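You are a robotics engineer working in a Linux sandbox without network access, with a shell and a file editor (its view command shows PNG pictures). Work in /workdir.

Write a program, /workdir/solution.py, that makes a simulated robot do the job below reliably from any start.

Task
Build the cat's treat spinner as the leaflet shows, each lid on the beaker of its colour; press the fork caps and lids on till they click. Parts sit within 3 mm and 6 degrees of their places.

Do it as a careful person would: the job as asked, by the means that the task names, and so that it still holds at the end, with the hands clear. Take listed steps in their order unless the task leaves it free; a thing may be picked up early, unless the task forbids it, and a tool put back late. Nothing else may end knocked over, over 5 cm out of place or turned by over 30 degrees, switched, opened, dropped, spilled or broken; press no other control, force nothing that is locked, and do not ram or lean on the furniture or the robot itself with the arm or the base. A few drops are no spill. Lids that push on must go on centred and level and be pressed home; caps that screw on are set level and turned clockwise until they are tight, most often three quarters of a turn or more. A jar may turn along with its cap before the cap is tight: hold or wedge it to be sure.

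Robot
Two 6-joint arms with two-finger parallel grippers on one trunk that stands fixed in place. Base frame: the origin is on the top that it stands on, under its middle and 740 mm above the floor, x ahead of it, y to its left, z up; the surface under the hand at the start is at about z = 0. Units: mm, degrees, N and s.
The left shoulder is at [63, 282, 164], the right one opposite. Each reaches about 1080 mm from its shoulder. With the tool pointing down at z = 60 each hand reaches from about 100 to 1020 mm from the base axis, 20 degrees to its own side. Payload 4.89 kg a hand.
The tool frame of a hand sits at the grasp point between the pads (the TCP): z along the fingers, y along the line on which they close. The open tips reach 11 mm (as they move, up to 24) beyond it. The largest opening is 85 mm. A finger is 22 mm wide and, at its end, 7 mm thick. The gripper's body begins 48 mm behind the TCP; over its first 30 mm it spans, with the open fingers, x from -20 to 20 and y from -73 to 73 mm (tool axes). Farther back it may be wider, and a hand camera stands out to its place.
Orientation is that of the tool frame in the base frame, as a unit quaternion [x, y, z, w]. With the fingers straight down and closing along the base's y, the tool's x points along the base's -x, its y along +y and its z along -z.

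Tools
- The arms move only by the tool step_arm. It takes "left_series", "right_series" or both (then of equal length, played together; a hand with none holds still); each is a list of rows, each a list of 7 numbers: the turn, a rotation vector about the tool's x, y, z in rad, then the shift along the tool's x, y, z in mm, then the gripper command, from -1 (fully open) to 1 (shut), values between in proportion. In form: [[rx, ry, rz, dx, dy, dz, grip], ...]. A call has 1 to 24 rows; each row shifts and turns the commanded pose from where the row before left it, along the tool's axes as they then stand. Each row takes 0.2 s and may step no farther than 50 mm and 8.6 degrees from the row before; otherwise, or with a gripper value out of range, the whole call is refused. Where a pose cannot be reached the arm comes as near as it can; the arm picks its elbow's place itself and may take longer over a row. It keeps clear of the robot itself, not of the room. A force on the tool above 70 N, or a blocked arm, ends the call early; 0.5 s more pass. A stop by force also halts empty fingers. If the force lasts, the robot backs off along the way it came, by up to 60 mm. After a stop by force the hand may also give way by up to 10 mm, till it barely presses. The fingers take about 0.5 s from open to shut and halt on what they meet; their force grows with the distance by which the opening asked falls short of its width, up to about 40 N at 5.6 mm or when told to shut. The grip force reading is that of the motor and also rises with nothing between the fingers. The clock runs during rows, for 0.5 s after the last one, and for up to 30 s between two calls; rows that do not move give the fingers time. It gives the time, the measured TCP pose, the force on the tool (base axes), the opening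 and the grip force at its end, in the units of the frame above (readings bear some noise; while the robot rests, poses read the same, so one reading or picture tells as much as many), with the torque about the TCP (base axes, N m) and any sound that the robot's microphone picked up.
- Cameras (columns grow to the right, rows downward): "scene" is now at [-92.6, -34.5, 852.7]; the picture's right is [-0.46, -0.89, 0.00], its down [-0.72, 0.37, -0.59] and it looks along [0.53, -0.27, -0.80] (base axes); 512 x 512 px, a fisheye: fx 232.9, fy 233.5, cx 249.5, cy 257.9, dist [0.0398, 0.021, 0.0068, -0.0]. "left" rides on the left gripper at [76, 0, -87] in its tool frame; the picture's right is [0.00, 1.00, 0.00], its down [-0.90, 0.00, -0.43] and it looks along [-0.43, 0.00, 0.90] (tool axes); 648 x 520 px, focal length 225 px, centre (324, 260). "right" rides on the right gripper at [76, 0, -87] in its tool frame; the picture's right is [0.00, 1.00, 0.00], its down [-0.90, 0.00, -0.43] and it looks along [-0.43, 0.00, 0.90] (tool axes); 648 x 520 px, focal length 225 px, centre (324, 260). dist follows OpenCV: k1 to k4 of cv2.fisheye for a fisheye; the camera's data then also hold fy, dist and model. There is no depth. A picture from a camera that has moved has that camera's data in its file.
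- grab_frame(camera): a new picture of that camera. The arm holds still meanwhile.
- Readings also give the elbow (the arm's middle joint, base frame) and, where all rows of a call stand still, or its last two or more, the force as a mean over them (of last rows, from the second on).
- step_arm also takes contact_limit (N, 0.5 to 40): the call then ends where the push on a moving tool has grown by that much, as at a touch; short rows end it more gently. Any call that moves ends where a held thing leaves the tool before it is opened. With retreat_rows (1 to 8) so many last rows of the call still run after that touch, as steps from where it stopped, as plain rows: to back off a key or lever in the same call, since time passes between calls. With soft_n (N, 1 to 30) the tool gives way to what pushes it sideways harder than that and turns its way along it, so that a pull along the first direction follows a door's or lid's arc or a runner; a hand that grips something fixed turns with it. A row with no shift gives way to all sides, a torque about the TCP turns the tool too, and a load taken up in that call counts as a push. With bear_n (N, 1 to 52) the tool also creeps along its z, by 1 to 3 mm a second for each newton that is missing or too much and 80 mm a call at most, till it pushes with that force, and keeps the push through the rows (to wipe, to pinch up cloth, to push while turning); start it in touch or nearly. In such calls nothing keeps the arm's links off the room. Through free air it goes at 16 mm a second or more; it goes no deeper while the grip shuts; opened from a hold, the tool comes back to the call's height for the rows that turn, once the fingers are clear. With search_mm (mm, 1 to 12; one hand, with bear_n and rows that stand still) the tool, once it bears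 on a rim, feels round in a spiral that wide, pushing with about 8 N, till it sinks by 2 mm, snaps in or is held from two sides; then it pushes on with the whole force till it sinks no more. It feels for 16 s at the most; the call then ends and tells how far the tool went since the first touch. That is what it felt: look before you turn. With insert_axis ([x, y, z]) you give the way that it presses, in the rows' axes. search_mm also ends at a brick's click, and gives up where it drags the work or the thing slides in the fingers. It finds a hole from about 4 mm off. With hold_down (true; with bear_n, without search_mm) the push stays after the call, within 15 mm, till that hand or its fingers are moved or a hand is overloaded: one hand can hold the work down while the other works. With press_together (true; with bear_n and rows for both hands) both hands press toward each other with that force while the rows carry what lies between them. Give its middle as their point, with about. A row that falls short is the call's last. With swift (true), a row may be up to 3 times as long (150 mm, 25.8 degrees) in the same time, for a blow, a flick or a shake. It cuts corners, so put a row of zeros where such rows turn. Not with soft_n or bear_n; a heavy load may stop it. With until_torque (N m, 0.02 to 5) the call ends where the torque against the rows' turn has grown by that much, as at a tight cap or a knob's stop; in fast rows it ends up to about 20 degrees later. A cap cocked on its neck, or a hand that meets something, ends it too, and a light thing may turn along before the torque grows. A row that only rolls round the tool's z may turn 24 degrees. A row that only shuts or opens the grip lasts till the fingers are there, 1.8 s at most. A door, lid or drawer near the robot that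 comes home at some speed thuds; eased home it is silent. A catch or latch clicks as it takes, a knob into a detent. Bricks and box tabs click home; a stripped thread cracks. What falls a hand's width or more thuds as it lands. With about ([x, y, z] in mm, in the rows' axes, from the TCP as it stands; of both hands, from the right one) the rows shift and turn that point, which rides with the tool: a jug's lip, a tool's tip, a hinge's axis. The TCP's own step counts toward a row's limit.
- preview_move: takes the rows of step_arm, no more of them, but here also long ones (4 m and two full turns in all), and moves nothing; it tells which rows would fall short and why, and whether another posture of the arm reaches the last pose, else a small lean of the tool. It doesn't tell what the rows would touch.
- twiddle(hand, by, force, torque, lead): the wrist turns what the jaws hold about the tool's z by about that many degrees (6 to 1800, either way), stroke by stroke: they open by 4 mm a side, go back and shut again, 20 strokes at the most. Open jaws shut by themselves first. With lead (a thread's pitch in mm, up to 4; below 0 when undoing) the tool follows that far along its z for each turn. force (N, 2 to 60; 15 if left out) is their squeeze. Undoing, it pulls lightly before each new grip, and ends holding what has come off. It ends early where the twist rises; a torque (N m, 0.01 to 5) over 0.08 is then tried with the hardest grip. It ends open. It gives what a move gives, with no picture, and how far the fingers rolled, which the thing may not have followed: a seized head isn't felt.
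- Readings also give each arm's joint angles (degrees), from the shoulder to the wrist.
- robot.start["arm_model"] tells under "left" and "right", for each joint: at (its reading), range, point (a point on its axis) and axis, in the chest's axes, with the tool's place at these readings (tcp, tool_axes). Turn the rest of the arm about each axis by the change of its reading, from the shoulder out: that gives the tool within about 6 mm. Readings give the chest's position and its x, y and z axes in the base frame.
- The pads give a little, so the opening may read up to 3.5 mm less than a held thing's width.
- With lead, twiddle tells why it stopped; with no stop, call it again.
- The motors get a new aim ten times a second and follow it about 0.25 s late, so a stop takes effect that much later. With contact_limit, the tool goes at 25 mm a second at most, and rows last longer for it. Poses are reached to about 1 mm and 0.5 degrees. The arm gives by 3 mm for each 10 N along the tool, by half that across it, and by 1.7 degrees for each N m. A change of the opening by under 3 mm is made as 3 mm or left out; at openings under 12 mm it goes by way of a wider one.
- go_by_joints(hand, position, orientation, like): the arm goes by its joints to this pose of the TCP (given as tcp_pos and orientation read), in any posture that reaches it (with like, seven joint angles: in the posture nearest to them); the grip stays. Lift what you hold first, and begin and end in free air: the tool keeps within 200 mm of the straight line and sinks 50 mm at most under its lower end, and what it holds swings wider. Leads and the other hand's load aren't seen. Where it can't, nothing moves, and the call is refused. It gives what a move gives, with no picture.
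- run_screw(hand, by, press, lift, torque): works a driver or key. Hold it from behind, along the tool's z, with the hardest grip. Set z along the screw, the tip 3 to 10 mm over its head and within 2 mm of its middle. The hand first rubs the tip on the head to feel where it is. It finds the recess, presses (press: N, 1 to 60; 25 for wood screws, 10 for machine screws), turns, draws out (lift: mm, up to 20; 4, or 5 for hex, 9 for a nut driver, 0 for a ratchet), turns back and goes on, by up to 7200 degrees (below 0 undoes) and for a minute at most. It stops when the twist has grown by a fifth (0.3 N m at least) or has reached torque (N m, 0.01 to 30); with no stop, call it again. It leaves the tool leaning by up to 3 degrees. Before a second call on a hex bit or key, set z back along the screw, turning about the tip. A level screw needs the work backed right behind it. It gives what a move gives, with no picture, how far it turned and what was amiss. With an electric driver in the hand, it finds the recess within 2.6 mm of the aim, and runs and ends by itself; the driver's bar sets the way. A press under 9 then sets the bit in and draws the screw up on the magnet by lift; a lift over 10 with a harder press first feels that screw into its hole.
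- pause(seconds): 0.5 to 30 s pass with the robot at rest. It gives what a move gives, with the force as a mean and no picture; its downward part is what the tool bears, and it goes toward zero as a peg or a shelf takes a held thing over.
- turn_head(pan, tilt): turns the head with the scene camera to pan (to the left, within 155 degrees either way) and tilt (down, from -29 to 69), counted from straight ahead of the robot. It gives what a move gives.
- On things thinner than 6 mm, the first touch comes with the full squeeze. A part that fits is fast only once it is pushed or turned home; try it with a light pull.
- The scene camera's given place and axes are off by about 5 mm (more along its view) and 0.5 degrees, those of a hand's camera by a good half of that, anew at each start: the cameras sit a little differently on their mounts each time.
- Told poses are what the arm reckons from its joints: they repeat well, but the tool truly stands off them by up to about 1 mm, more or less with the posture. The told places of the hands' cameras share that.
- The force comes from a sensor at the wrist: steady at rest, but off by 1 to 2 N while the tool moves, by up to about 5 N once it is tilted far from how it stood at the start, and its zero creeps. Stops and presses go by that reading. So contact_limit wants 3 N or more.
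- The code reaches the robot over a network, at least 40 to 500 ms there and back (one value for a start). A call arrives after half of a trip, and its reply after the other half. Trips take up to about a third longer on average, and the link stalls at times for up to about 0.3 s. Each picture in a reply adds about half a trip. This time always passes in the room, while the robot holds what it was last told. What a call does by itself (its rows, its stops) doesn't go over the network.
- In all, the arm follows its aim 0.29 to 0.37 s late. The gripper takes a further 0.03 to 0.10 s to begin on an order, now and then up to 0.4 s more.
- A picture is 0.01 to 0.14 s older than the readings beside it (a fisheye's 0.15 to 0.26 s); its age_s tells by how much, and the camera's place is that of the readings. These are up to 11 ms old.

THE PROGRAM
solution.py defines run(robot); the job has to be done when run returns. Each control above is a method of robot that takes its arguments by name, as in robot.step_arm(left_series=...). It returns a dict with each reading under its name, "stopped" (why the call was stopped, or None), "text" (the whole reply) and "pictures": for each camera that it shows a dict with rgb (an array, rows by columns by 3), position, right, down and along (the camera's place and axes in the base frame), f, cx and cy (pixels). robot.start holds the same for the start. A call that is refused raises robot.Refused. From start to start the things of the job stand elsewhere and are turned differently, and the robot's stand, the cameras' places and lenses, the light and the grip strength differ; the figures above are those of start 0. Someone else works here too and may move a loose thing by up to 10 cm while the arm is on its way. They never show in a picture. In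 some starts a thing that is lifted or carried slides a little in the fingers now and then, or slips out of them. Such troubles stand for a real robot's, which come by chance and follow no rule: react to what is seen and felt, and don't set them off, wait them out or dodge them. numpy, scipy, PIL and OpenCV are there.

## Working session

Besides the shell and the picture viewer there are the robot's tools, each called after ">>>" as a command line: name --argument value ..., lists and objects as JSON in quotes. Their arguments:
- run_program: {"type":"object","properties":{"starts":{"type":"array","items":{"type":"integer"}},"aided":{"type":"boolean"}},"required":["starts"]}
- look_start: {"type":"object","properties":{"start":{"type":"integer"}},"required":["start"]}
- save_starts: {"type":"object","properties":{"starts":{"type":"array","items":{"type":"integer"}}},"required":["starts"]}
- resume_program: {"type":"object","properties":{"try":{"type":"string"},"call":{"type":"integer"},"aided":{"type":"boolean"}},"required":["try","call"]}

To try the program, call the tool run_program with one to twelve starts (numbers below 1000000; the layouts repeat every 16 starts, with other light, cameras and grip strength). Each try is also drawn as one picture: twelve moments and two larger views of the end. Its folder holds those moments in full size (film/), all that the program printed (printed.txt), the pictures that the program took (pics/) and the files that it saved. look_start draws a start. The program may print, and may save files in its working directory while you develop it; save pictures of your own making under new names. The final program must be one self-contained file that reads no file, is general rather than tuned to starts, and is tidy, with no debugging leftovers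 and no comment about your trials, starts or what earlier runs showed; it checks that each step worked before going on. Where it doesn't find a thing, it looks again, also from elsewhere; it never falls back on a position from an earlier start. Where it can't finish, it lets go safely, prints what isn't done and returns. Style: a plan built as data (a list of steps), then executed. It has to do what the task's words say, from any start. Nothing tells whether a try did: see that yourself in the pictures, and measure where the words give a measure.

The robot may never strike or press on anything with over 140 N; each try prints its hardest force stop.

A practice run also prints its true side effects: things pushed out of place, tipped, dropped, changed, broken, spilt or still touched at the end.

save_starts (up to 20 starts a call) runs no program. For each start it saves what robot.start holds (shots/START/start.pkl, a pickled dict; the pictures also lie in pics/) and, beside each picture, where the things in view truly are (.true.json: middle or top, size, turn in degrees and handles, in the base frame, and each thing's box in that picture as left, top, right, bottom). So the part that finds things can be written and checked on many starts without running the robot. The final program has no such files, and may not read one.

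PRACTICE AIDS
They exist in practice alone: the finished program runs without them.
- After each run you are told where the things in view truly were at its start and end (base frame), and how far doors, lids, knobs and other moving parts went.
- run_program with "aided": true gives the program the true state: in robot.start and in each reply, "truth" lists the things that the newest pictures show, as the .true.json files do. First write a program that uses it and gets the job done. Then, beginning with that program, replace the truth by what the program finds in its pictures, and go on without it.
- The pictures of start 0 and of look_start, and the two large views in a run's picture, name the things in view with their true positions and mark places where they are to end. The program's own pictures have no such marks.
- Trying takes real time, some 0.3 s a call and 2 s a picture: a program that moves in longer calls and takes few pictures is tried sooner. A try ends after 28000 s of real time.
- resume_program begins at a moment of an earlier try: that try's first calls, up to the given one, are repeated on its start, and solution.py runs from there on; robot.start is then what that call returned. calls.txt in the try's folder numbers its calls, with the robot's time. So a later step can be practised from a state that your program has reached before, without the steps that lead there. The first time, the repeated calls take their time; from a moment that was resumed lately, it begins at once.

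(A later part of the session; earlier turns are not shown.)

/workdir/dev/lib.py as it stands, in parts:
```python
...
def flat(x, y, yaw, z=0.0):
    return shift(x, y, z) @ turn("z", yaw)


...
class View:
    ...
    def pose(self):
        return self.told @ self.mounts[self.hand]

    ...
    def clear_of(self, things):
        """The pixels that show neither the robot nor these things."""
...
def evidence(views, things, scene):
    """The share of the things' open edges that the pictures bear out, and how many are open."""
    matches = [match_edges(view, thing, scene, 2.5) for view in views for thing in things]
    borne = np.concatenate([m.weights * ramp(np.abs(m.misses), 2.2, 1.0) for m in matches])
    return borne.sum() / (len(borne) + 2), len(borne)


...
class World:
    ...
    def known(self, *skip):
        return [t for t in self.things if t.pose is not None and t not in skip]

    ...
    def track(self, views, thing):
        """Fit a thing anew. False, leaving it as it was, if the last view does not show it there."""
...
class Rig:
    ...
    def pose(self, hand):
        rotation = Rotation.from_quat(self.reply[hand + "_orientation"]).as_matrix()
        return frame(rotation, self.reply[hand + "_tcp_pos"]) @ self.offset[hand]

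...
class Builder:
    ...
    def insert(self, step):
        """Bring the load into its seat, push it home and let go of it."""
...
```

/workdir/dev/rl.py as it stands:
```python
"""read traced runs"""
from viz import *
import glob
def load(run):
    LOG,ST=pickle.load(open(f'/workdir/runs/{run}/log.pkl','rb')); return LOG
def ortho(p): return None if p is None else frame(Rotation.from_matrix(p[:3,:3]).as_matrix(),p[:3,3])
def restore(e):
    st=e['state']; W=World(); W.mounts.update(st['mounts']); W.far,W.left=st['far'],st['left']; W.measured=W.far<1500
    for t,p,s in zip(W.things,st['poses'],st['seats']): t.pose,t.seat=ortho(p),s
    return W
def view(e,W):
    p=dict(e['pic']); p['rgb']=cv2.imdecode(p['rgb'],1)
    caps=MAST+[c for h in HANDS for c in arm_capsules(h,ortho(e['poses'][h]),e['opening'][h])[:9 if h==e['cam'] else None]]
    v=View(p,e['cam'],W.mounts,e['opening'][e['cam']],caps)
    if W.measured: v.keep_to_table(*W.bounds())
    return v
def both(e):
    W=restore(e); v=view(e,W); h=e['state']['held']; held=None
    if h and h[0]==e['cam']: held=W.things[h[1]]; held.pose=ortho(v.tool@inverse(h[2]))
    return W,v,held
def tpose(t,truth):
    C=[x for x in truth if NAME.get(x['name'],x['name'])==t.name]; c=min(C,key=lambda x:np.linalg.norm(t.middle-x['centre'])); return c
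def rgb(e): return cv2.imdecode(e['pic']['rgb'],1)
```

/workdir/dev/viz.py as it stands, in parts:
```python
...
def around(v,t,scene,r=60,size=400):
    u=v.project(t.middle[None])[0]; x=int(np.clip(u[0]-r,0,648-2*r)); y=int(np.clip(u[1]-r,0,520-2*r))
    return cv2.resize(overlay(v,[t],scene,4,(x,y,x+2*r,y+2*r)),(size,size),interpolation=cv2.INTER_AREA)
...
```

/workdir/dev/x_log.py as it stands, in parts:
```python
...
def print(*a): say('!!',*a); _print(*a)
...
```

>>> run_program --starts '[1,4,5,6,7,13,14,15]' --aided true

```text
start 1: the program ran to its end; ended at 835 s after 480 calls; force stops 0; side effects: none; picture: runs/028_start1/film.png
truly, at the start (base frame, mm): spinner base middle [302.0, -45.0, 14.0], turned -92.0 degrees; treat trough middle [280.0, 287.0, 11.0], turned -90.0 degrees; upright middle [412.0, 195.0, 57.0], turned -175.0 degrees; upright middle [147.0, 185.0, 15.0], turned -151.0 degrees; upright middle [212.0, 233.0, 21.0], turned 180.0 degrees; upright middle [463.0, -7.0, 57.0], turned 34.0 degrees; red beaker middle [429.0, -278.0, 40.0], turned -3.0 degrees; yellow beaker middle [455.0, -150.0, 40.0], turned -69.0 degrees; blue beaker middle [324.0, -391.0, 40.0], turned 166.0 degrees; fork cap middle [125.0, 27.0, 9.0], turned -94.0 degrees; fork cap middle [406.0, 392.0, 9.0], turned -69.0 degrees; fork cap middle [376.0, 274.0, 9.0], turned -119.0 degrees; fork cap middle [503.0, 58.0, 9.0], turned 8.0 degrees; red lid middle [334.0, -305.0, 8.0], turned 163.0 degrees; yellow lid middle [87.0, -184.0, 8.0], turned -18.0 degrees; blue lid middle [453.0, -374.0, 8.0], turned -133.0 degrees
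truly, at the end (base frame, mm): spinner base middle [302.0, -45.0, 14.0], turned -92.0 degrees; treat trough middle [255.0, -43.0, 31.0], turned -92.0 degrees; upright middle [333.0, -2.0, 66.0], turned -92.0 degrees; upright middle [328.0, -174.0, 66.0], turned -92.0 degrees; upright middle [331.0, -89.0, 66.0], turned -92.0 degrees; upright middle [335.0, 83.0, 66.0], turned 89.0 degrees; red beaker middle [335.0, 40.0, 91.0], turned 88.0 degrees; yellow beaker middle [332.0, -46.0, 91.0], turned 88.0 degrees; blue beaker middle [330.0, -131.0, 91.0], turned -92.0 degrees; fork cap middle [333.0, -2.0, 125.0], turned -92.0 degrees; fork cap middle [328.0, -174.0, 125.0], turned -93.0 degrees; fork cap middle [335.0, 83.0, 125.0], turned -91.0 degrees; fork cap middle [331.0, -89.0, 125.0], turned 89.0 degrees; red lid middle [335.0, 40.0, 131.0], turned -104.0 degrees; yellow lid middle [332.0, -46.0, 131.0], turned -39.0 degrees; blue lid middle [330.0, -131.0, 131.0], turned -37.0 degrees
cap: the cap stuck 5 mm above its seat
cap: the cap stuck 5 mm above its seat
cap: things are not as they were round the cap
yellow lid: the left arm did not get to [332. -46. 187.]

start 4: the program ran to its end; ended at 701 s after 437 calls; force stops 0; side effects: none; picture: runs/028_start4/film.png
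truly, at the start (base frame, mm): spinner base middle [332.0, 33.0, 14.0], turned 91.0 degrees; treat trough middle [80.0, 205.0, 11.0], turned -167.0 degrees; upright middle [306.0, 240.0, 57.0], turned 55.0 degrees; upright middle [397.0, 270.0, 57.0], turned -167.0 degrees; upright middle [482.0, 467.0, 57.0], turned -91.0 degrees; upright middle [463.0, 237.0, 57.0], turned -56.0 degrees; red beaker middle [615.0, -186.0, 40.0], turned 8.0 degrees; yellow beaker middle [344.0, -300.0, 40.0], turned -138.0 degrees; blue beaker middle [206.0, -504.0, 40.0], turned -100.0 degrees; fork cap middle [170.0, 36.0, 9.0], turned 69.0 degrees; fork cap middle [324.0, 409.0, 9.0], turned -170.0 degrees; fork cap middle [406.0, 395.0, 9.0], turned -6.0 degrees; red lid middle [202.0, -359.0, 8.0], turned -172.0 degrees; yellow lid middle [139.0, -84.0, 8.0], turned 96.0 degrees; blue lid middle [360.0, -443.0, 8.0], turned 112.0 degrees; leaflet middle [637.0, 155.0, 133.0], turned -85.0 degrees
truly, at the end (base frame, mm): spinner base middle [332.0, 33.0, 14.0], turned 91.0 degrees; treat trough middle [378.0, 34.0, 31.0], turned -89.0 degrees; upright middle [302.0, 76.0, 66.0], turned 91.0 degrees; upright middle [304.0, -97.0, 66.0], turned -89.0 degrees; upright middle [300.0, 161.0, 66.0], turned 91.0 degrees; upright middle [303.0, -11.0, 66.0], turned -89.0 degrees; red beaker middle [304.0, -54.0, 91.0], turned -89.0 degrees; yellow beaker middle [303.0, 32.0, 91.0], turned -89.0 degrees; blue beaker middle [301.0, 118.0, 91.0], turned 91.0 degrees; fork cap middle [302.0, 76.0, 125.0], turned 90.0 degrees; fork cap middle [300.0, 160.0, 125.0], turned 91.0 degrees; fork cap middle [304.0, -97.0, 125.0], turned 91.0 degrees; fork cap middle [303.0, -11.0, 125.0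], turned -89.0 degrees; red lid middle [304.0, -54.0, 131.0], turned -130.0 degrees; yellow lid middle [303.0, 32.0, 131.0], turned 66.0 degrees; blue lid middle [301.0, 118.0, 131.0], turned -131.0 degrees
cap: the cap stuck 7 mm above its seat

start 5: the program ran to its end; ended at 741 s after 475 calls; force stops 1, the hardest at 70 N; side effects: none; picture: runs/028_start5/film.png
truly, at the start (base frame, mm): spinner base middle [301.0, 41.0, 14.0], turned -89.0 degrees; treat trough middle [536.0, 387.0, 11.0], turned -20.0 degrees; upright middle [249.0, 247.0, 57.0], turned 65.0 degrees; upright middle [509.0, 259.0, 57.0], turned 51.0 degrees; red beaker middle [407.0, -303.0, 40.0], turned 163.0 degrees; yellow beaker middle [454.0, -92.0, 40.0], turned -81.0 degrees; blue beaker middle [354.0, -481.0, 40.0], turned -132.0 degrees; fork cap middle [137.0, 103.0, 9.0], turned -47.0 degrees; fork cap middle [478.0, 205.0, 9.0], turned 143.0 degrees; fork cap middle [413.0, 480.0, 9.0], turned 99.0 degrees; red lid middle [265.0, -236.0, 8.0], turned 162.0 degrees; yellow lid middle [125.0, -255.0, 8.0], turned 92.0 degrees; blue lid middle [542.0, -379.0, 8.0], turned 177.0 degrees; leaflet middle [624.0, -27.0, 133.0], turned -89.0 degrees
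truly, at the end (base frame, mm): spinner base middle [301.0, 41.0, 14.0], turned -89.0 degrees; treat trough middle [255.0, 41.0, 31.0], turned -89.0 degrees; upright middle [330.0, 85.0, 66.0], turned -89.0 degrees; upright middle [329.0, 170.0, 66.0], turned -89.0 degrees; upright middle [332.0, -1.0, 66.0], turned -89.0 degrees; upright middle [333.0, -87.0, 66.0], turned -89.0 degrees; red beaker middle [329.0, 128.0, 91.0], turned -89.0 degrees; yellow beaker middle [331.0, 43.0, 91.0], turned -89.0 degrees; blue beaker middle [333.0, -44.0, 91.0], turned -89.0 degrees; fork cap middle [329.0, 170.0, 125.0], turned -89.0 degrees; fork cap middle [333.0, -87.0, 125.0], turned 91.0 degrees; fork cap middle [330.0, 85.0, 125.0], turned 91.0 degrees; fork cap middle [332.0, -1.0, 125.0], turned -89.0 degrees; red lid middle [329.0, 128.0, 131.0], turned 134.0 degrees; yellow lid middle [331.0, 43.0, 131.0], turned 141.0 degrees; blue lid middle [333.0, -44.0, 131.0], turned -74.0 degrees
yellow lid: things are not as they were round the yellow lid
yellow lid: things are not as they were round the yellow lid
yellow lid: there is no room to take the yellow lid so
yellow lid: the yellow lid stuck 11 mm above its seat

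start 6: the program ran to its end; ended at 527 s after 317 calls; force stops 0; side effects: none; picture: runs/028_start6/film.png
truly, at the start (base frame, mm): spinner base middle [253.0, -45.0, 14.0], turned -91.0 degrees; treat trough middle [333.0, 275.0, 11.0], turned -87.0 degrees; upright middle [557.0, 343.0, 57.0], turned 41.0 degrees; upright middle [482.0, 7.0, 57.0], turned 77.0 degrees; upright middle [416.0, 194.0, 57.0], turned -1.0 degrees; upright middle [202.0, 335.0, 57.0], turned -76.0 degrees; red beaker middle [476.0, -79.0, 40.0], turned 114.0 degrees; yellow beaker middle [356.0, -297.0, 40.0], turned 127.0 degrees; blue beaker middle [485.0, -243.0, 40.0], turned 145.0 degrees; fork cap middle [425.0, 378.0, 9.0], turned 37.0 degrees; fork cap middle [63.0, 69.0, 9.0], turned 117.0 degrees; yellow lid middle [187.0, -289.0, 8.0], turned 1.0 degrees; blue lid middle [384.0, -481.0, 8.0], turned -129.0 degrees; leaflet middle [646.0, -32.0, 133.0], turned -90.0 degrees
truly, at the end (base frame, mm): spinner base middle [253.0, -45.0, 14.0], turned -91.0 degrees; treat trough middle [207.0, -44.0, 31.0], turned -90.0 degrees; upright middle [283.0, -88.0, 66.0], turned -90.0 degrees; upright middle [285.0, 83.0, 66.0], turned 89.0 degrees; upright middle [284.0, -3.0, 66.0], turned 89.0 degrees; upright middle [283.0, -174.0, 66.0], turned 89.0 degrees; red beaker middle [285.0, 40.0, 91.0], turned 89.0 degrees; yellow beaker middle [283.0, -46.0, 91.0], turned 89.0 degrees; blue beaker middle [283.0, -131.0, 91.0], turned 90.0 degrees; fork cap middle [285.0, 83.0, 125.0], turned -90.0 degrees; fork cap middle [284.0, -3.0, 125.0], turned 89.0 degrees; fork cap middle [63.0, 69.0, 9.0], turned 117.0 degrees; fork cap middle [283.0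, -88.0, 125.0], turned 90.0 degrees; red lid middle [247.0, -583.0, 8.0], turned 122.0 degrees; yellow lid middle [187.0, -289.0, 8.0], turned 1.0 degrees; blue lid middle [384.0, -481.0, 8.0], turned -129.0 degrees
cap: the right arm did not get to [ 92.  40. 232.]
cap: the right arm did not get to [ 86.  39. 185.]
cap: the right arm did not get to [ 90. -37. 333.]
cap: the right arm did not get to [ 85.  39. 184.]
cap: the right arm did not get to [ 90. -37. 333.]
cap: the right arm did not get to [ 85.  39. 184.]
cap: the right arm did not get to [ 90. -37. 333.]
cap: the right arm did not get to [ 85.  39. 184.]
cap: the right arm did not get to [ 90. -37. 333.]
cap: the right arm did not get to [ 85.  39. 184.]
cap: the right arm did not get to [ 90. -37. 333.]
cap: the right arm did not get to [ 85.  39. 184.]
cap: the right arm did not get to [ 90. -37. 333.]
cap: the right arm did not get to [ 85.  39. 184.]
cap: the right arm did not get to [ 90. -37. 333.]
cap: the right arm did not get to [ 85.  39. 184.]
cap: the right arm did not get to [ 90. -37. 333.]
cap: the right arm did not get to [ 85.  39. 184.]
cap: the right arm did not get to [ 90. -37. 333.]
cap: the right arm did not get to [ 85.  39. 184.]
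Stopped: the cap could not be built in. Not built in: cap, red lid, yellow lid, blue lid.

start 7: the program ran to its end; ended at 784 s after 480 calls; force stops 0; side effects: none; picture: runs/028_start7/film.png
truly, at the start (base frame, mm): spinner base middle [230.0, -121.0, 14.0], turned 84.0 degrees; treat trough middle [404.0, 191.0, 11.0], turned -97.0 degrees; upright middle [289.0, 139.0, 57.0], turned -10.0 degrees; upright middle [270.0, 339.0, 57.0], turned 170.0 degrees; upright middle [255.0, 287.0, 57.0], turned -83.0 degrees; upright middle [314.0, 410.0, 57.0], turned -36.0 degrees; red beaker middle [396.0, -231.0, 40.0], turned -56.0 degrees; yellow beaker middle [389.0, -368.0, 40.0], turned 82.0 degrees; blue beaker middle [429.0, -491.0, 40.0], turned -105.0 degrees; fork cap middle [202.0, 142.0, 9.0], turned -68.0 degrees; fork cap middle [518.0, 270.0, 9.0], turned 142.0 degrees; fork cap middle [405.0, 41.0, 9.0], turned -48.0 degrees; fork cap middle [48.0, 238.0, 9.0], turned 8.0 degrees; red lid middle [428.0, -121.0, 8.0], turned -23.0 degrees; yellow lid middle [340.0, -512.0, 8.0], turned 5.0 degrees; blue lid middle [201.0, -394.0, 8.0], turned -147.0 degrees
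truly, at the end (base frame, mm): spinner base middle [230.0, -121.0, 14.0], turned 84.0 degrees; treat trough middle [275.0, -126.0, 31.0], turned -96.0 degrees; upright middle [205.0, -75.0, 66.0], turned 84.0 degrees; upright middle [187.0, -246.0, 66.0], turned 84.0 degrees; upright middle [196.0, -161.0, 66.0], turned 84.0 degrees; upright middle [214.0, 10.0, 66.0], turned -96.0 degrees; red beaker middle [191.0, -202.0, 91.0], turned 84.0 degrees; yellow beaker middle [200.0, -118.0, 91.0], turned 84.0 degrees; blue beaker middle [209.0, -33.0, 91.0], turned -96.0 degrees; fork cap middle [205.0, -75.0, 125.0], turned -96.0 degrees; fork cap middle [196.0, -161.0, 125.0], turned -96.0 degrees; fork cap middle [214.0, 10.0, 125.0], turned 84.0 degrees; fork cap middle [187.0, -246.0, 125.0], turned -96.0 degrees; red lid middle [191.0, -202.0, 131.0], turned 36.0 degrees; yellow lid middle [200.0, -118.0, 131.0], turned -153.0 degrees; blue lid middle [209.0, -33.0, 131.0], turned -83.0 degrees
upright: things are not as they were round the upright
blue beaker: the blue beaker is not in the fingers
blue beaker: things are not as they were round the blue beaker
cap: the right arm did not get to [ 42. 150. 260.]

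start 13: the program ran to its end; ended at 785 s after 466 calls; force stops 0; side effects: none; picture: runs/028_start13/film.png
truly, at the start (base frame, mm): spinner base middle [240.0, 32.0, 14.0], turned 146.0 degrees; treat trough middle [284.0, 556.0, 11.0], turned 154.0 degrees; upright middle [508.0, 467.0, 57.0], turned -145.0 degrees; upright middle [212.0, 244.0, 57.0], turned 39.0 degrees; upright middle [543.0, 413.0, 57.0], turned -55.0 degrees; upright middle [151.0, 264.0, 57.0], turned 21.0 degrees; red beaker middle [203.0, -309.0, 40.0], turned 123.0 degrees; yellow beaker middle [572.0, -154.0, 40.0], turned -91.0 degrees; blue beaker middle [584.0, -269.0, 40.0], turned 156.0 degrees; fork cap middle [450.0, 287.0, 9.0], turned 151.0 degrees; fork cap middle [292.0, 425.0, 9.0], turned -121.0 degrees; fork cap middle [267.0, 343.0, 9.0], turned 2.0 degrees; fork cap middle [185.0, 352.0, 9.0], turned -124.0 degrees; red lid middle [256.0, -190.0, 8.0], turned 77.0 degrees; yellow lid middle [368.0, -188.0, 8.0], turned 99.0 degrees; blue lid middle [415.0, -352.0, 8.0], turned -82.0 degrees
truly, at the end (base frame, mm): spinner base middle [240.0, 32.0, 14.0], turned 146.0 degrees; treat trough middle [266.0, 70.0, 31.0], turned 146.0 degrees; upright middle [330.0, -65.0, 66.0], turned 146.0 degrees; upright middle [259.0, -17.0, 66.0], turned -34.0 degrees; upright middle [188.0, 31.0, 66.0], turned -34.0 degrees; upright middle [116.0, 79.0, 66.0], turned 146.0 degrees; red beaker middle [295.0, -41.0, 91.0], turned 146.0 degrees; yellow beaker middle [224.0, 7.0, 91.0], turned -34.0 degrees; blue beaker middle [152.0, 55.0, 91.0], turned 147.0 degrees; fork cap middle [330.0, -65.0, 125.0], turned 146.0 degrees; fork cap middle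 [188.0, 31.0, 125.0], turned 146.0 degrees; fork cap middle [259.0, -17.0, 125.0], turned -34.0 degrees; fork cap middle [116.0, 79.0, 125.0], turned 146.0 degrees; red lid middle [295.0, -41.0, 131.0], turned 99.0 degrees; yellow lid middle [224.0, 7.0, 131.0], turned 123.0 degrees; blue lid middle [152.0, 55.0, 131.0], turned -52.0 degrees
yellow lid: the left arm did not get to [224.   5. 187.]

start 14: the program ran to its end; ended at 658 s after 427 calls; force stops 0; side effects: none; picture: runs/028_start14/film.png
truly, at the start (base frame, mm): spinner base middle [262.0, 70.0, 14.0], turned -89.0 degrees; treat trough middle [340.0, 542.0, 11.0], turned 176.0 degrees; upright middle [583.0, 412.0, 57.0], turned 37.0 degrees; upright middle [392.0, 200.0, 57.0], turned 140.0 degrees; upright middle [469.0, 54.0, 57.0], turned -129.0 degrees; upright middle [200.0, 306.0, 57.0], turned -171.0 degrees; red beaker middle [260.0, -455.0, 40.0], turned -39.0 degrees; yellow beaker middle [183.0, -191.0, 40.0], turned 176.0 degrees; blue beaker middle [445.0, -305.0, 40.0], turned -48.0 degrees; fork cap middle [370.0, 290.0, 9.0], turned 54.0 degrees; fork cap middle [372.0, 384.0, 9.0], turned 1.0 degrees; fork cap middle [229.0, 409.0, 9.0], turned 45.0 degrees; fork cap middle [460.0, 424.0, 9.0], turned 125.0 degrees; red lid middle [425.0, -158.0, 8.0], turned -117.0 degrees; yellow lid middle [151.0, -313.0, 8.0], turned -128.0 degrees; blue lid middle [246.0, -313.0, 8.0], turned -23.0 degrees
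truly, at the end (base frame, mm): spinner base middle [262.0, 70.0, 14.0], turned -89.0 degrees; treat trough middle [217.0, 70.0, 31.0], turned 91.0 degrees; upright middle [295.0, -57.0, 66.0], turned 91.0 degrees; upright middle [290.0, 200.0, 66.0], turned 92.0 degrees; upright middle [294.0, 28.0, 66.0], turned 91.0 degrees; upright middle [292.0, 114.0, 66.0], turned -89.0 degrees; red beaker middle [290.0, 157.0, 91.0], turned -89.0 degrees; yellow beaker middle [293.0, 71.0, 91.0], turned -89.0 degrees; blue beaker middle [295.0, -15.0, 91.0], turned 91.0 degrees; fork cap middle [294.0, 28.0, 125.0], turned 91.0 degrees; fork cap middle [290.0, 200.0, 125.0], turned -89.0 degrees; fork cap middle [295.0, -57.0, 125.0], turned 92.0 degrees; fork cap middle [292.0, 114.0, 125.0], turned 91.0 degrees; red lid middle [290.0, 157.0, 131.0], turned -39.0 degrees; yellow lid middle [293.0, 71.0, 131.0], turned -101.0 degrees; blue lid middle [295.0, -15.0, 131.0], turned -48.0 degrees
upright: things are not as they were round the upright

start 15: the program ran to its end; ended at 877 s after 544 calls; force stops 0; side effects: none; picture: runs/028_start15/film.png
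truly, at the start (base frame, mm): spinner base middle [65.0, -155.0, 14.0], turned 178.0 degrees; treat trough middle [372.0, 310.0, 11.0], turned -149.0 degrees; upright middle [311.0, -171.0, 57.0], turned 63.0 degrees; upright middle [429.0, 95.0, 57.0], turned 177.0 degrees; upright middle [344.0, 177.0, 57.0], turned 158.0 degrees; upright middle [162.0, 207.0, 57.0], turned 75.0 degrees; red beaker middle [337.0, -457.0, 40.0], turned -9.0 degrees; yellow beaker middle [167.0, -318.0, 40.0], turned -19.0 degrees; blue beaker middle [160.0, -663.0, 40.0], turned 110.0 degrees; fork cap middle [36.0, 173.0, 9.0], turned -6.0 degrees; fork cap middle [127.0, 15.0, 9.0], turned -111.0 degrees; fork cap middle [309.0, -111.0, 9.0], turned -79.0 degrees; fork cap middle [344.0, -55.0, 9.0], turned 21.0 degrees; red lid middle [-64.0, -359.0, 8.0], turned 30.0 degrees; yellow lid middle [269.0, -553.0, 8.0], turned 41.0 degrees; blue lid middle [12.0, -668.0, 8.0], turned 114.0 degrees
truly, at the end (base frame, mm): spinner base middle [65.0, -155.0, 14.0], turned 178.0 degrees; treat trough middle [67.0, -109.0, 31.0], turned 178.0 degrees; upright middle [-66.0, -179.0, 66.0], turned 177.0 degrees; upright middle [107.0, -187.0, 66.0], turned 178.0 degrees; upright middle [192.0, -190.0, 66.0], turned 178.0 degrees; upright middle [21.0, -183.0, 66.0], turned -2.0 degrees; red beaker middle [149.0, -189.0, 91.0], turned -3.0 degrees; yellow beaker middle [63.0, -184.0, 91.0], turned -3.0 degrees; blue beaker middle [-22.0, -181.0, 91.0], turned -3.0 degrees; fork cap middle [107.0, -187.0, 125.0], turned -2.0 degrees; fork cap middle [-66.0, -179.0, 125.0], turned -3.0 degrees; fork cap middle [20.0, -183.0, 125.0], turned 178.0 degrees; fork cap middle [192.0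, -190.0, 125.0], turned -3.0 degrees; red lid middle [-64.0, -359.0, 8.0], turned 30.0 degrees; yellow lid middle [500.0, 77.0, 8.0], turned -127.0 degrees; leaflet middle [504.0, -255.0, 133.0], turned -90.0 degrees
trough: things are not as they were round the trough
upright: things are not as they were round the upright
upright: the upright is not in the fingers
upright: the upright is not in the fingers
blue beaker: things are not as they were round the blue beaker
Stopped: the blue lid is not to be found. Not built in: blue lid, red lid, yellow lid.
```

```bash
cd /workdir; for s in 1 6 7 13; do echo == $s; grep -B1 "did not get" runs/028_start$s/trace.txt | grep -v "^--" | cut -c1-520 | head -6; done; echo; grep -h -B3 -A1 "stuck" runs/028_start{1,4,5}/trace.txt | cut -c1-260
```

```text
== 1
    * 453 [] stopped in row 4 (left hand): the held thing left the tool; the commanded pose is now the measured one  F [-0.2, -0.5, 0.8] w 28.4 
!! yellow lid: the left arm did not get to [332. -46. 187.]
== 6
head pan, tilt: [-20.8, 62.9]
!! cap: the right arm did not get to [ 92.  40. 232.]
head pan, tilt: [-20.8, 62.9]
!! cap: the right arm did not get to [ 86.  39. 185.]
head pan, tilt: [-20.8, 62.9]
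!! cap: the right arm did not get to [ 90. -37. 333.]
== 7
head pan, tilt: [9.9, 68.8]
!! cap: the right arm did not get to [ 42. 150. 260.]
== 13
    * 440 [] stopped in row 4 (left hand): the held thing left the tool; the commanded pose is now the measured one  F [0.3, 0.8, -0.5] w 30.4 
!! yellow lid: the left arm did not get to [224.   5. 187.]

   aim base [-0.3, -0.1, 0.4, -0.0, 0.2, -0.0] ev 0.74/458 host [-0.1, 0.3] ([-1.1, 1.2, -0.1], 0.2, 0.4, 0)
    . 300 [('contact_limit', 6)] touch  F [0.3, -0.5, 1.6] w 36.8 
   lower 6 -> [0.5, 0.9, 5.3] clicks 0
!! cap: the cap stuck 5 mm above its seat
   load 82 [0.0, -0.0, 0.3, -0.0, -0.0, 0.0] ev 0.90/18 ([-0.6, 0.2, 0.6], -0.0, 0.7, 1)
--
   aim base [0.0, -0.2, 0.1, -0.0, 0.1, 0.0] ev 0.73/460 host [-0.0, 0.2] ([-1.3, 1.4, -0.3], 0.3, 0.3, 0)
    . 311 [('contact_limit', 6)] touch  F [-0.2, -0.2, 1.1] w 36.8 
   lower 6 -> [-0.2, 0.8, 5.2] clicks 0
!! cap: the cap stuck 5 mm above its seat
   load 84 [0.0, -0.0, 0.2, -0.0, -0.0, -0.0] ev 0.90/18 ([-0.9, -0.8, 0.1], 0.2, 0.7, 1)
--
   aim base [0.4, 0.3, 0.3, 0.0, -0.1, 0.0] ev 0.71/444 host [-0.1, -0.0] ([1.2, -0.8, -1.2], -0.1, 0.3, 0)
    . 288 [('contact_limit', 6)] touch  F [-0.5, -0.7, 1.7] w 36.8 
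   lower 6 -> [0.7, 0.1, 6.9] clicks 0
!! cap: the cap stuck 7 mm above its seat
   load 78 [-0.0, 0.0, 0.9, 0.0, 0.0, 0.0] ev 0.80/17 ([0.2, 0.3, 1.6], 0.4, 0.3, 0)
--
   aim base [0.1, -0.2, -0.2, -0.1, 0.0, -0.0] ev 0.73/336 host [0.0, 0.7] ([-0.6, 1.1, -0.7], -0.4, 0.1, 0)
    . 430 [('contact_limit', 6)] touch  F [0.0, 2.6, 2.4] w 56.8 
   lower 6 -> [0.6, 1.6, 14.7] clicks 0
!! yellow lid: the yellow lid stuck 11 mm above its seat
   load 124 [-0.0, 0.0, -5.6, 0.0, -0.0, -0.0] ev 0.57/25 ([-1.1, 3.2, -0.8], 0, 0.1, 4)
```

```bash
cd /workdir && sed -n '/STEP yellow lid/,/STEP blue lid/p' runs/028_start5/trace.txt | cut -c1-260; echo; sed -n '/STEP yellow lid/,/STEP blue lid/p' runs/028_start1/trace.txt | cut -c1-260; echo; sed -n '/STEP yellow lid/,/STEP blue lid/p' runs/028_start13/trace.txt | cut -c1-260
```

```text
STEP yellow lid call 342 pic 92 t=678
 take yellow lid [124.9, -254.5, 8.0] left cost 1.9 tilt 14/14 park (-90, 360, 400) 
!! yellow lid: things are not as they were round the yellow lid
 examine [124.9, -254.5, 8.0] pic 93 call 346
 take yellow lid [125.5, -253.9, 8.0] left cost 2.4 tilt 15/14 park (-90, 360, 400) 
!! yellow lid: things are not as they were round the yellow lid
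 examine [125.5, -253.9, 8.0] pic 114 call 396
 take yellow lid [125.4, -253.0, 5.3] left cost 0.3 tilt 43/0 park (-90, 360, 400) 
!! yellow lid: there is no room to take the yellow lid so
 take yellow lid [123.6, -263.3, 5.3] right cost 0.6 tilt 43/0 park (0, 360, 400) 
   ref  121 [0.2, 0.1, 0.0, -0.0, -0.0, -0.0] ev 0.44/33 ([-1.9, -0.7, -2.6], 0, 43.1, 0)
   took: moved [0.2, 6.5] w 56.8
   load 122 [0.0, 0.0, 0.0, 0.0, -0.0, -0.0] ev 0.42/27 ([-1.1, 1.5, -2.5], 0, 0.2, 43)
   aim base [-0.9, -1.1, 0.7, -0.1, -0.1, -0.2] ev 0.69/391 host [0.2, 0.6] ([-0.5, 1.2, -0.5], -0.3, 0.1, 0)
   load 123 [0.0, -0.0, 7.6, -0.0, 0.0, 0.0] ev 0.41/19 ([-1.1, 1.9, 5.1], 0, 0.1, 43)
   aim base [0.1, -0.2, -0.2, -0.1, 0.0, -0.0] ev 0.73/336 host [0.0, 0.7] ([-0.6, 1.1, -0.7], -0.4, 0.1, 0)
    . 430 [('contact_limit', 6)] touch  F [0.0, 2.6, 2.4] w 56.8 
   lower 6 -> [0.6, 1.6, 14.7] clicks 0
!! yellow lid: the yellow lid stuck 11 mm above its seat
   load 124 [-0.0, 0.0, -5.6, 0.0, -0.0, -0.0] ev 0.57/25 ([-1.1, 3.2, -0.8], 0, 0.1, 4)
   aim base [-0.5, 0.1, -0.0, 0.1, -0.1, 0.0] ev 0.76/389 host [0.0, 0.6] ([-0.6, 1.6, -0.8], -0.4, 0.1, 0)
   load 125 [-0.0, 0.0, 0.0, 0.0, 0.0, -0.0] ev 0.51/23 ([-1.2, 3.6, -0.7], 0, 0.2, 4)
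   aim base [0.2, -0.2, -0.2, -0.0, -0.0, 0.1] ev 0.75/320 host [-0.2, 0.6] ([-0.7, 1.4, -1.0], -0.2, 0.1, 0)
    . 441 [('contact_limit', 6)] touch  F [0.4, 0.3, 1.3] w 56.8 
   lower 6 -> [-0.2, -0.1, 6.4] clicks 0
    . 442 [('contact_limit', 24)] touch  F [-0.2, 0.3, 2.3] w 56.8 
   lower 24 -> [0.6, 0.2, 3.8] clicks 0
   released ([-0.9, 3.7, -1.2], 0, 0.4, 11)
   sits yellow lid [-0.1, -0.9, -2.7, -0.0, 0.1, 0.0] ev 0.49/37
   PRESS
    * 450 [('contact_limit', 25)] None snap F [-2.1, -0.5, 19.6] w 27.6 
STEP blue lid call 451 pic 127 t=908

STEP yellow lid call 423 pic 111 t=906
 take yellow lid [85.5, -182.8, 8.0] left cost 1.0 tilt 0/0 park (-90, 360, 400) 
   ref  113 [0.1, 0.3, 0.1, 0.0, 0.0, -0.0] ev 0.86/26 ([0.3, -0.8, -0.0], 0, 0.1, 0)
   took: moved [1.8, -1.0] w 56.4
   load 114 [0.0, -0.0, -3.5, 0.0, -0.0, -0.0] ev 0.76/22 ([-0.1, -0.8, -3.5], 0, 0.4, 0)
   aim base [-0.3, 1.2, -0.0, -0.0, 0.1, -0.1] ev 0.80/329 host [0.3, 0.3] ([-0.0, 1.1, -1.0], 0.1, 0.4, 0)
   load 115 [0.0, 0.0, -0.2, -0.0, -0.0, -0.0] ev 0.57/20 ([0.1, -0.5, -4.2], 0, 0.1, 0)
   aim base [0.1, 0.0, 0.7, -0.1, 0.1, 0.0] ev 0.72/311 host [-0.2, -0.0] ([-0.0, 1.0, -0.3], 0.2, 0.5, 0)
    . 443 [('contact_limit', 6)] touch  F [-0.1, 0.2, 1.7] w 56.4 
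   lower 6 -> [0.4, -0.0, -2.9] clicks 0
   lower 24 -> [-0.1, -0.8, -2.9] clicks 0
   released ([0.3, -0.5, -3.8], 0, 0.2, 0)
   sits yellow lid [0.0, 0.1, 2.7, -0.0, -0.2, -0.0] ev 0.92/36
   PRESS
    * 452 [('contact_limit', 40)] None snap F [-1.7, 0.8, 25.1] w 30.0 
    * 453 [] stopped in row 4 (left hand): the held thing left the tool; the commanded pose is now the measured one  F [-0.2, -0.5, 0.8] w 28.4 
!! yellow lid: the left arm did not get to [332. -46. 187.]
STEP blue lid call 453 pic 117 t=960

STEP yellow lid call 412 pic 107 t=859
 take yellow lid [368.1, -187.4, 8.0] left cost 0.1 tilt 0/0 park (30, 230, 580) 
   ref  109 [-0.4, -0.2, -0.6, 0.0, 0.0, 0.0] ev 0.68/27 ([0.5, -1.9, -0.0], 0, 0.2, 0)
   took: moved [-0.0, -2.3] w 56.9
   load 110 [0.0, -0.0, -3.9, -0.0, -0.0, 0.0] ev 0.61/24 ([0.7, -1.6, -3.8], 0, 0.0, 0)
   aim base [-0.4, -0.1, -0.5, -0.2, 0.2, -0.0] ev 0.76/389 host [0.5, -0.2] ([1.0, -1.3, -0.9], 0.0, 0.2, 0)
   load 111 [0.0, -0.0, -0.0, -0.0, -0.0, -0.0] ev 0.63/22 ([0.9, -1.8, -4.2], 0, 0.0, 0)
   aim base [-0.2, 0.2, 0.4, -0.0, 0.2, -0.1] ev 0.70/342 host [0.7, -0.2] ([1.1, -1.6, -0.5], -0.1, 0.3, 0)
    . 431 [('contact_limit', 6)] touch  F [0.4, 0.5, 0.7] w 56.9 
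   lower 6 -> [0.3, -0.2, -2.5] clicks 0
   lower 24 -> [0.7, -0.7, -3.0] clicks 0
   released ([0.9, -2.4, -4.1], 0, 0.7, 0)
   sits yellow lid [0.1, -0.2, -3.3, -0.3, 0.2, -0.0] ev 0.31/37
   PRESS
    * 439 [('contact_limit', 25)] None snap F [0.1, 0.9, 19.9] w 28.1 
    * 440 [] stopped in row 4 (left hand): the held thing left the tool; the commanded pose is now the measured one  F [0.3, 0.8, -0.5] w 30.4 
!! yellow lid: the left arm did not get to [224.   5. 187.]
STEP blue lid call 440 pic 113 t=908
```

```bash
cd /workdir && grep -n -A4 -m3 "out of reach\|head pan" runs/028_start6/trace.txt | cut -c1-420 | head -30; grep -n "^ take" runs/028_start6/trace.txt | tail -22 | head -5;  grep -A6 "take cap \[4[78]" runs/028_start7/trace.txt | cut -c1-300 | head -12; echo; grep -E "^(STEP| take|!!|END|survey| exam|   rel)" runs/028_start15/trace.txt | cut -c1-150 | sed -n '18,80p'
```

```text
152:head pan, tilt: [-20.8, 62.9]
153-!! cap: the right arm did not get to [ 92.  40. 232.]
154- take cap [63.3, 69.0, 8.5] right cost 7.2 tilt 29/29 park (-50, 360, 400) 
155-    * 297 [] None  F [0.1, -0.2, -0.4] w 50.8 d as far as the arm can: row 1 (row 1: the arm would meet the other arm; short by 10.0 mm and 7.0 degrees)
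156-right joints allow a turn about the tool's z of: [190.0, -150.0]
--
159:head pan, tilt: [-20.8, 62.9]
160-!! cap: the right arm did not get to [ 86.  39. 185.]
161- take cap [63.3, 69.0, 8.5] right cost 9.6 tilt 29/29 park (-50, 360, 400) 
162-    * 298 [] None  F [0.2, -0.4, -0.7] w 50.8 d as far as the arm can: row 1 (row 1: the arm would meet the other arm; short by 44.0 mm and 6.0 degrees)
163-right joints allow a turn about the tool's z of: [190.0, -150.0]
--
166:head pan, tilt: [-20.8, 62.9]
167-!! cap: the right arm did not get to [ 90. -37. 333.]
168- take cap [63.3, 69.0, 8.5] right cost 11.2 tilt 29/29 park (-50, 360, 400) 
169-    * 299 [] None  F [0.3, -0.3, -0.5] w 50.8 d as far as the arm can: row 1 (row 1: the arm would meet the other arm; short by 11.0 mm and 8.0 degrees)
170-right joints allow a turn about the tool's z of: [190.0, -150.0]
120: take cap [241.3, 499.3, 8.5] left cost 2.6 tilt 29/29 park (-25, 360, 400) 
133: take cap [75.2, 286.3, 8.5] left cost 5.8 tilt 44/45 park (-25, 360, 400) 
147: take cap [63.3, 69.0, 8.5] right cost 6.4 tilt 29/29 park (-50, 360, 400) 
154: take cap [63.3, 69.0, 8.5] right cost 7.2 tilt 29/29 park (-50, 360, 400) 
161: take cap [63.3, 69.0, 8.5] right cost 9.6 tilt 29/29 park (-50, 360, 400) 
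 take cap [48.0, 237.6, 8.5] right cost 2.4 tilt 14/14 park (-50, 360, 400) 
   ref  105 [-0.4, -0.0, -0.3, 0.0, -0.0, 0.0] ev 0.84/28 ([0.5, 1.2, -0.5], 0.4, 0.3, 0)
   took: moved [0.3, 1.2] w 36.8
    * 387 [] None  F [0.0, 0.0, -0.5] w 36.8 ed as far as the arm can: row 3 (row 3: the arm would meet the robot's body; short by 6.0 mm and 0.0 degrees)
right joints allow a turn about the tool's z of: [90.0, -250.0]
chest position: [0.0, -0.0, 164.1]
chest axes: [[1.0, 0.0, 0.0], [0.0, 1.0, 0.0], [0.0, 0.0, 1.0]]

 take upright [428.9, 94.0, 56.5] right cost 0.7 tilt 0/0 park (0, 230, 580) 
!! upright: the upright is not in the fingers
 examine [277.1, 37.0, 265.9] pic 46 call 147
 take upright [162.4, 207.4, 56.5] right cost 2.0 tilt 14/14 park (25, 360, 400) 
   released ([0.6, -1.0, -0.6], -0.3, 0.3, 0)
STEP upright call 181 pic 56 t=441
 take upright [374.4, 105.7, 15.0] left cost 6.4 tilt 44/45 park (0, 360, 400) 
!! upright: the upright is not in the fingers
 examine [375.0, 108.4, 145.6] pic 59 call 196
 take upright [377.9, 108.2, 15.0] left cost 7.0 tilt 30/59 park (25, 360, 400) relay [380.0, 106.0, 0.0]
   released ([0.9, 0.7, -1.4], 0.1, 0.1, 0)
 take upright [380.2, 107.0, 56.5] left cost 0.8 tilt 0/0 park (25, 360, 400) 
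   released ([0.3, 0.4, 0.2], -0.4, 0.2, 0)
STEP blue beaker call 256 pic 74 t=570
 take yellow beaker [165.9, -320.0, 40.0] left cost 2.7 tilt 15/14 park (30, 230, 580) relay [290.0, 76.0, 0.0]
   released ([0.5, 0.3, 1.0], 0.9, 0.4, 0)
 take blue beaker [158.4, -666.2, 40.0] right cost 0.8 tilt 0/0 park (25, 360, 400) 
!! blue beaker: things are not as they were round the blue beaker
 examine [11.9, -666.5, 8.0] pic 80 call 281
 take blue beaker [158.0, -664.8, 40.0] right cost 0.8 tilt 0/0 park (25, 360, 400) 
   released ([1.0, -0.3, 0.4], 0.0, 0.1, 0)
STEP red beaker call 312 pic 90 t=659
 take red beaker [337.3, -457.8, 40.0] right cost 0.2 tilt 0/0 park (25, 360, 400) 
   released ([0.5, -0.8, 0.1], 0.1, 0.3, 0)
STEP yellow beaker call 334 pic 96 t=693
 take yellow lid [268.9, -555.1, 8.0] right cost 0.9 tilt 15/14 park (25, 360, 400) relay [500.0, 76.0, 0.0]
   released ([0.5, -1.1, -4.2], 0, 0.2, 0)
 take yellow beaker [290.6, 75.6, 40.0] right cost 0.8 tilt 0/0 park (0, 360, 400) 
   released ([0.5, -1.1, 0.7], 0.1, 0.1, 0)
STEP cap call 382 pic 107 t=765
 take cap [127.3, 14.6, 8.5] right cost 0.3 tilt 0/0 park (0, 360, 400) 
   released ([-0.3, 0.4, -0.2], 0.2, 0.6, 0)
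STEP cap call 405 pic 113 t=794
 take cap [344.8, -56.0, 8.5] right cost 0.2 tilt 0/0 park (0, 360, 400) 
   released ([-0.9, -0.7, -0.4], 0.3, 0.2, 0)
STEP cap call 428 pic 119 t=827
 take cap [309.1, -111.6, 8.5] right cost 0.5 tilt 0/0 park (0, 360, 400) 
   released ([-0.5, 0.2, -0.6], -0.7, 0.1, 0)
STEP cap call 451 pic 125 t=864
 take cap [36.6, 173.4, 8.5] left cost 1.7 tilt 15/14 park (30, 230, 580) 
   released ([0.8, 0.5, 0.7], -0.3, 0.1, 0)
STEP blue lid call 476 pic 131 t=900
!! Stopped: the blue lid is not to be found. Not built in: blue lid, red lid, yellow lid.
END t=983 calls 544 pics 161 simtime 877.1
```

```bash
cd /workdir && cat > /tmp/d.py <<'EOF'
import sys; sys.path.insert(0,'dev')
from rl import *
L=load('028_start15'); ims=[]
for i in (14,15,79,80,81,82,83):
    e=L[i]; W,v,h=both(e); t=[t for t in W.things if t.name=='blue lid'][0]
    T=[x for x in e['truth'] if x['name']=='blue lid']; was=t.pose
    t.pose=flat(12,-668,0)
    ev0=evidence([v],[t],W.known()); ok=W.track([v],t)
    print(i,e['name'],T and T[0]['centre'],None if was is None else was[:3,3].round(1),ev0,ok,t.pose[:3,3].round(1),evidence([v],[t],W.known()))
    ims.append(around(v,t,W.known(),40,300))
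    if i==83: ims.append(cv2.resize(rgb(e),(300,300)))
cv2.imwrite('view/a.png',np.vstack([np.hstack(ims[:4]),np.hstack(ims[4:])])[:,:,::-1])
L=load('028_start5'); ims=[]
for i in (92,93,94,95,113,114,115,119):
    e=L[i]; W,v,h=both(e); t=[t for t in W.things if t.name=='yellow lid'][0]
    was=t.pose; t.pose=flat(125,-255,0)
    ev0=evidence([v],[t],W.known()); ok=W.track([v],t)
    print(i,e['name'],None if was is None else was[:3,3].round(1),ev0,ok,t.pose[:3,3].round(1),evidence([v],[t],W.known()))
    ims.append(around(v,t,W.known(),50,300))
cv2.imwrite('view/b.png',np.vstack([np.hstack(ims[:4]),np.hstack(ims[4:])])[:,:,::-1])
cv2.imwrite('view/a.png',np.vstack([cv2.imread('view/a.png'),cv2.imread('view/b.png')]))
EOF
timeout 200 python3 /tmp/d.py
```

```text
14 take [12.0, -668.0, 8.0] [  11.9 -666.5   -0. ] (np.float64(0.0), 0) False [  12. -668.    0.] (np.float64(0.0), 0)
15 take [12.0, -668.0, 8.0] [  11.9 -666.5   -0. ] (np.float64(0.0), 0) False [  12. -668.    0.] (np.float64(0.0), 0)
79 take [12.0, -668.0, 8.0] [  11.9 -666.5   -0. ] (np.float64(0.16181908519041063), 42) False [  12. -668.    0.] (np.float64(0.16181908519041063), 42)
80 examine [12.0, -668.0, 8.0] None (np.float64(0.5251461378775601), 42) True [  11.5 -668.8   -0. ] (np.float64(0.4550995424881689), 42)
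81 examine [12.0, -668.0, 8.0] None (np.float64(0.4852565138450649), 42) True [  11.5 -666.1   -0. ] (np.float64(0.45796767606905103), 42)
82 examine [12.0, -668.0, 8.0] None (np.float64(0.13178265811692258), 42) False [  12. -668.    0.] (np.float64(0.13178265811692258), 42)
83 examine [12.0, -668.0, 8.0] None (np.float64(0.533296569953677), 42) True [  13.1 -670.7   -0. ] (np.float64(0.4990173333315141), 42)
92 take [ 124.9 -254.5    0. ] (np.float64(0.1715217941006615), 32) False [ 125. -255.    0.] (np.float64(0.1715217941006615), 32)
93 examine None (np.float64(0.20262563269211603), 42) False [ 125. -255.    0.] (np.float64(0.20262563269211603), 42)
94 examine None (np.float64(0.474901111351693), 42) False [ 125. -255.    0.] (np.float64(0.474901111351693), 42)
95 examine None (np.float64(0.32219299228247056), 42) False [ 125. -255.    0.] (np.float64(0.32219299228247056), 42)
113 take [ 125.5 -253.9    0. ] (np.float64(0.09192672243204175), 32) False [ 125. -255.    0.] (np.float64(0.09192672243204175), 32)
114 examine None (np.float64(0.29484938394116605), 42) True [ 129.8 -260.4   -0. ] (np.float64(0.5819284995663577), 42)
115 examine None (np.float64(0.2048744756598638), 42) False [ 125. -255.    0.] (np.float64(0.2048744756598638), 42)
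119 take [ 120.6 -267.9   -0.5] (np.float64(0.8522212523384618), 42) True [ 124.5 -254.9    0. ] (np.float64(0.8445552737521861), 42)
```

View /workdir/view/a.png

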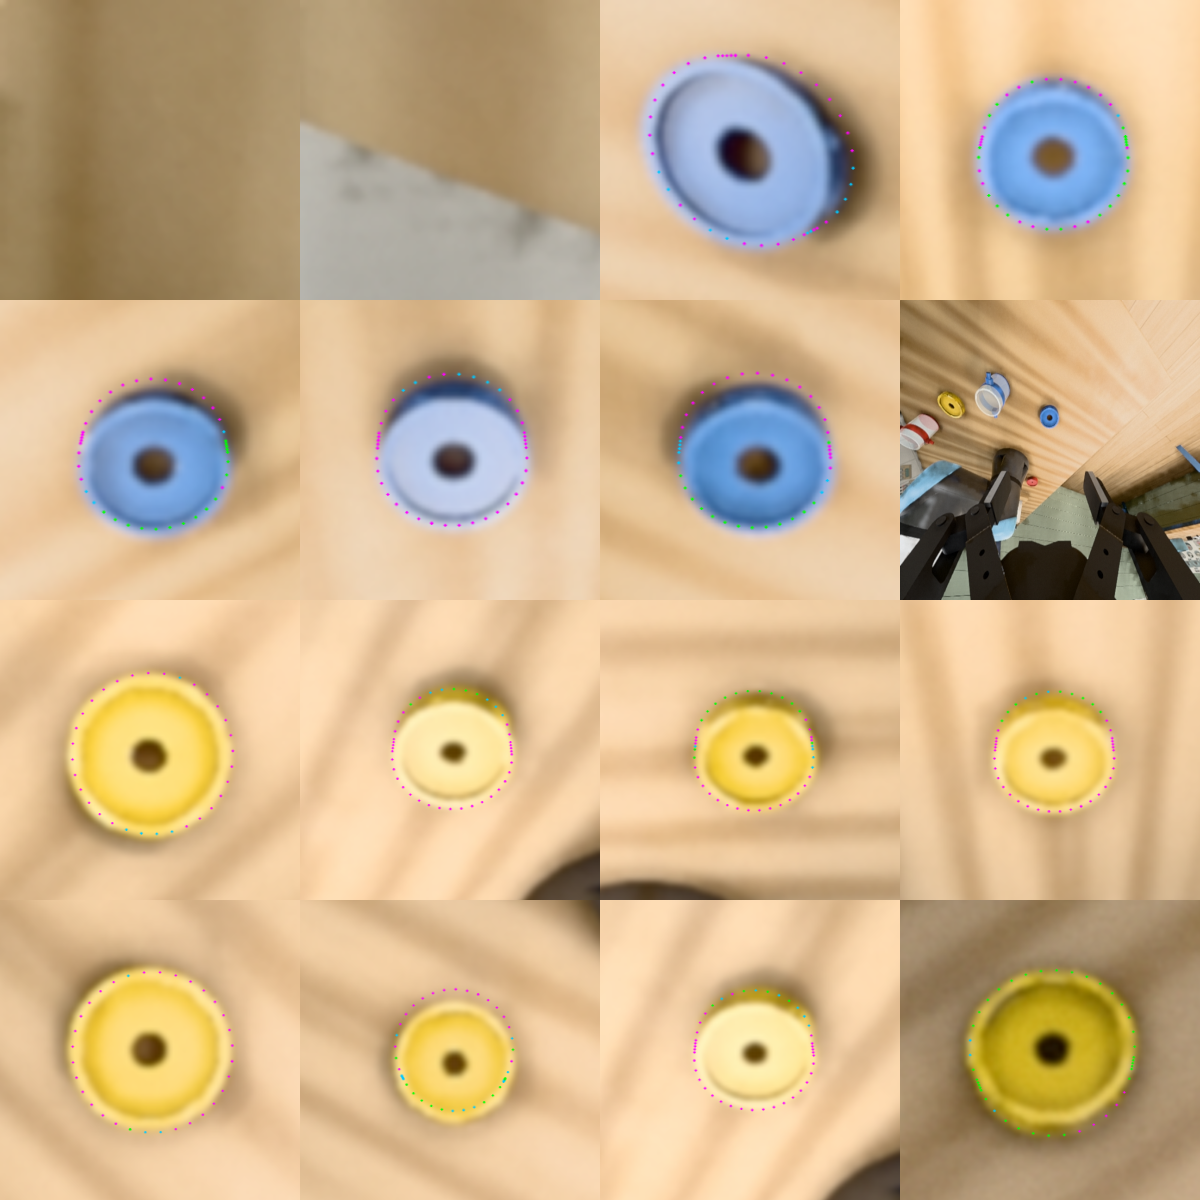

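```bash
cd /workdir && cat > /tmp/d.py <<'EOF'
import sys; sys.path.insert(0,'dev')
from rl import *
for run,idx in (('028_start15',(6,80,82)),('028_start5',(6,94,113)),('028_start13',(2,6)),('028_start7',(2,6))):
    L=load(run)
    for i in idx:
        e=L[i]; W,v,h=both(e); im=cv2.GaussianBlur(rgb(e)[:424].astype(np.float32),(0,0),1.5)
        m=(v.clear_of(W.known())>0)&(v.paints['bare']<60)
        px=im[m]; out=[]
        for g in (40,70,100,130,160,185,205,220,232):
            s=px[np.abs(px[:,1]-g)<4]
            if len(s)>100: r,_,b=np.median(s,0); out.append('%d:%d,%d'%(g,r,b))
        print(run,i,e['cam'],' '.join(out))
L=load('028_start5'); ims=[rgb(L[i]) for i in (6,94,113,119)]
cv2.imwrite('view/a.png',cv2.resize(np.vstack([np.hstack(ims[:2]),np.hstack(ims[2:])])[:,:,::-1],None,fx=.75,fy=.75,interpolation=cv2.INTER_AREA))
EOF
timeout 200 python3 /tmp/d.py
```

```text
028_start15 6 right 40:53,11 70:91,31 100:125,60 130:159,88 160:195,112 185:222,134 205:241,156
028_start15 80 right 130:166,83 160:199,108 185:234,125 205:252,151 220:254,176 232:254,193
028_start15 82 right 100:125,64 130:159,88 160:199,110 185:225,135 205:234,166
028_start5 6 right 40:56,14 70:93,37 100:129,64 130:162,91 160:195,118 185:224,138
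028_start5 94 left 70:94,32 100:129,61 130:163,89 160:199,114 185:227,138 205:247,157 220:254,174
028_start5 113 left 70:97,34 100:131,61 130:164,89 160:197,115 185:226,137 205:245,158
028_start13 2 left 70:91,34 100:123,61 130:159,87 160:192,113 185:222,133 205:243,156 220:252,177
028_start13 6 right 40:54,13 70:91,34 100:125,60 130:158,88 160:194,111 185:220,135 205:238,159
028_start7 2 left 70:94,24 100:129,50 130:164,76 160:199,101 185:229,123 205:248,151 220:253,174
028_start7 6 right 40:58,10 70:100,24 100:139,47 130:177,71 160:215,95 185:246,118 205:254,145
```

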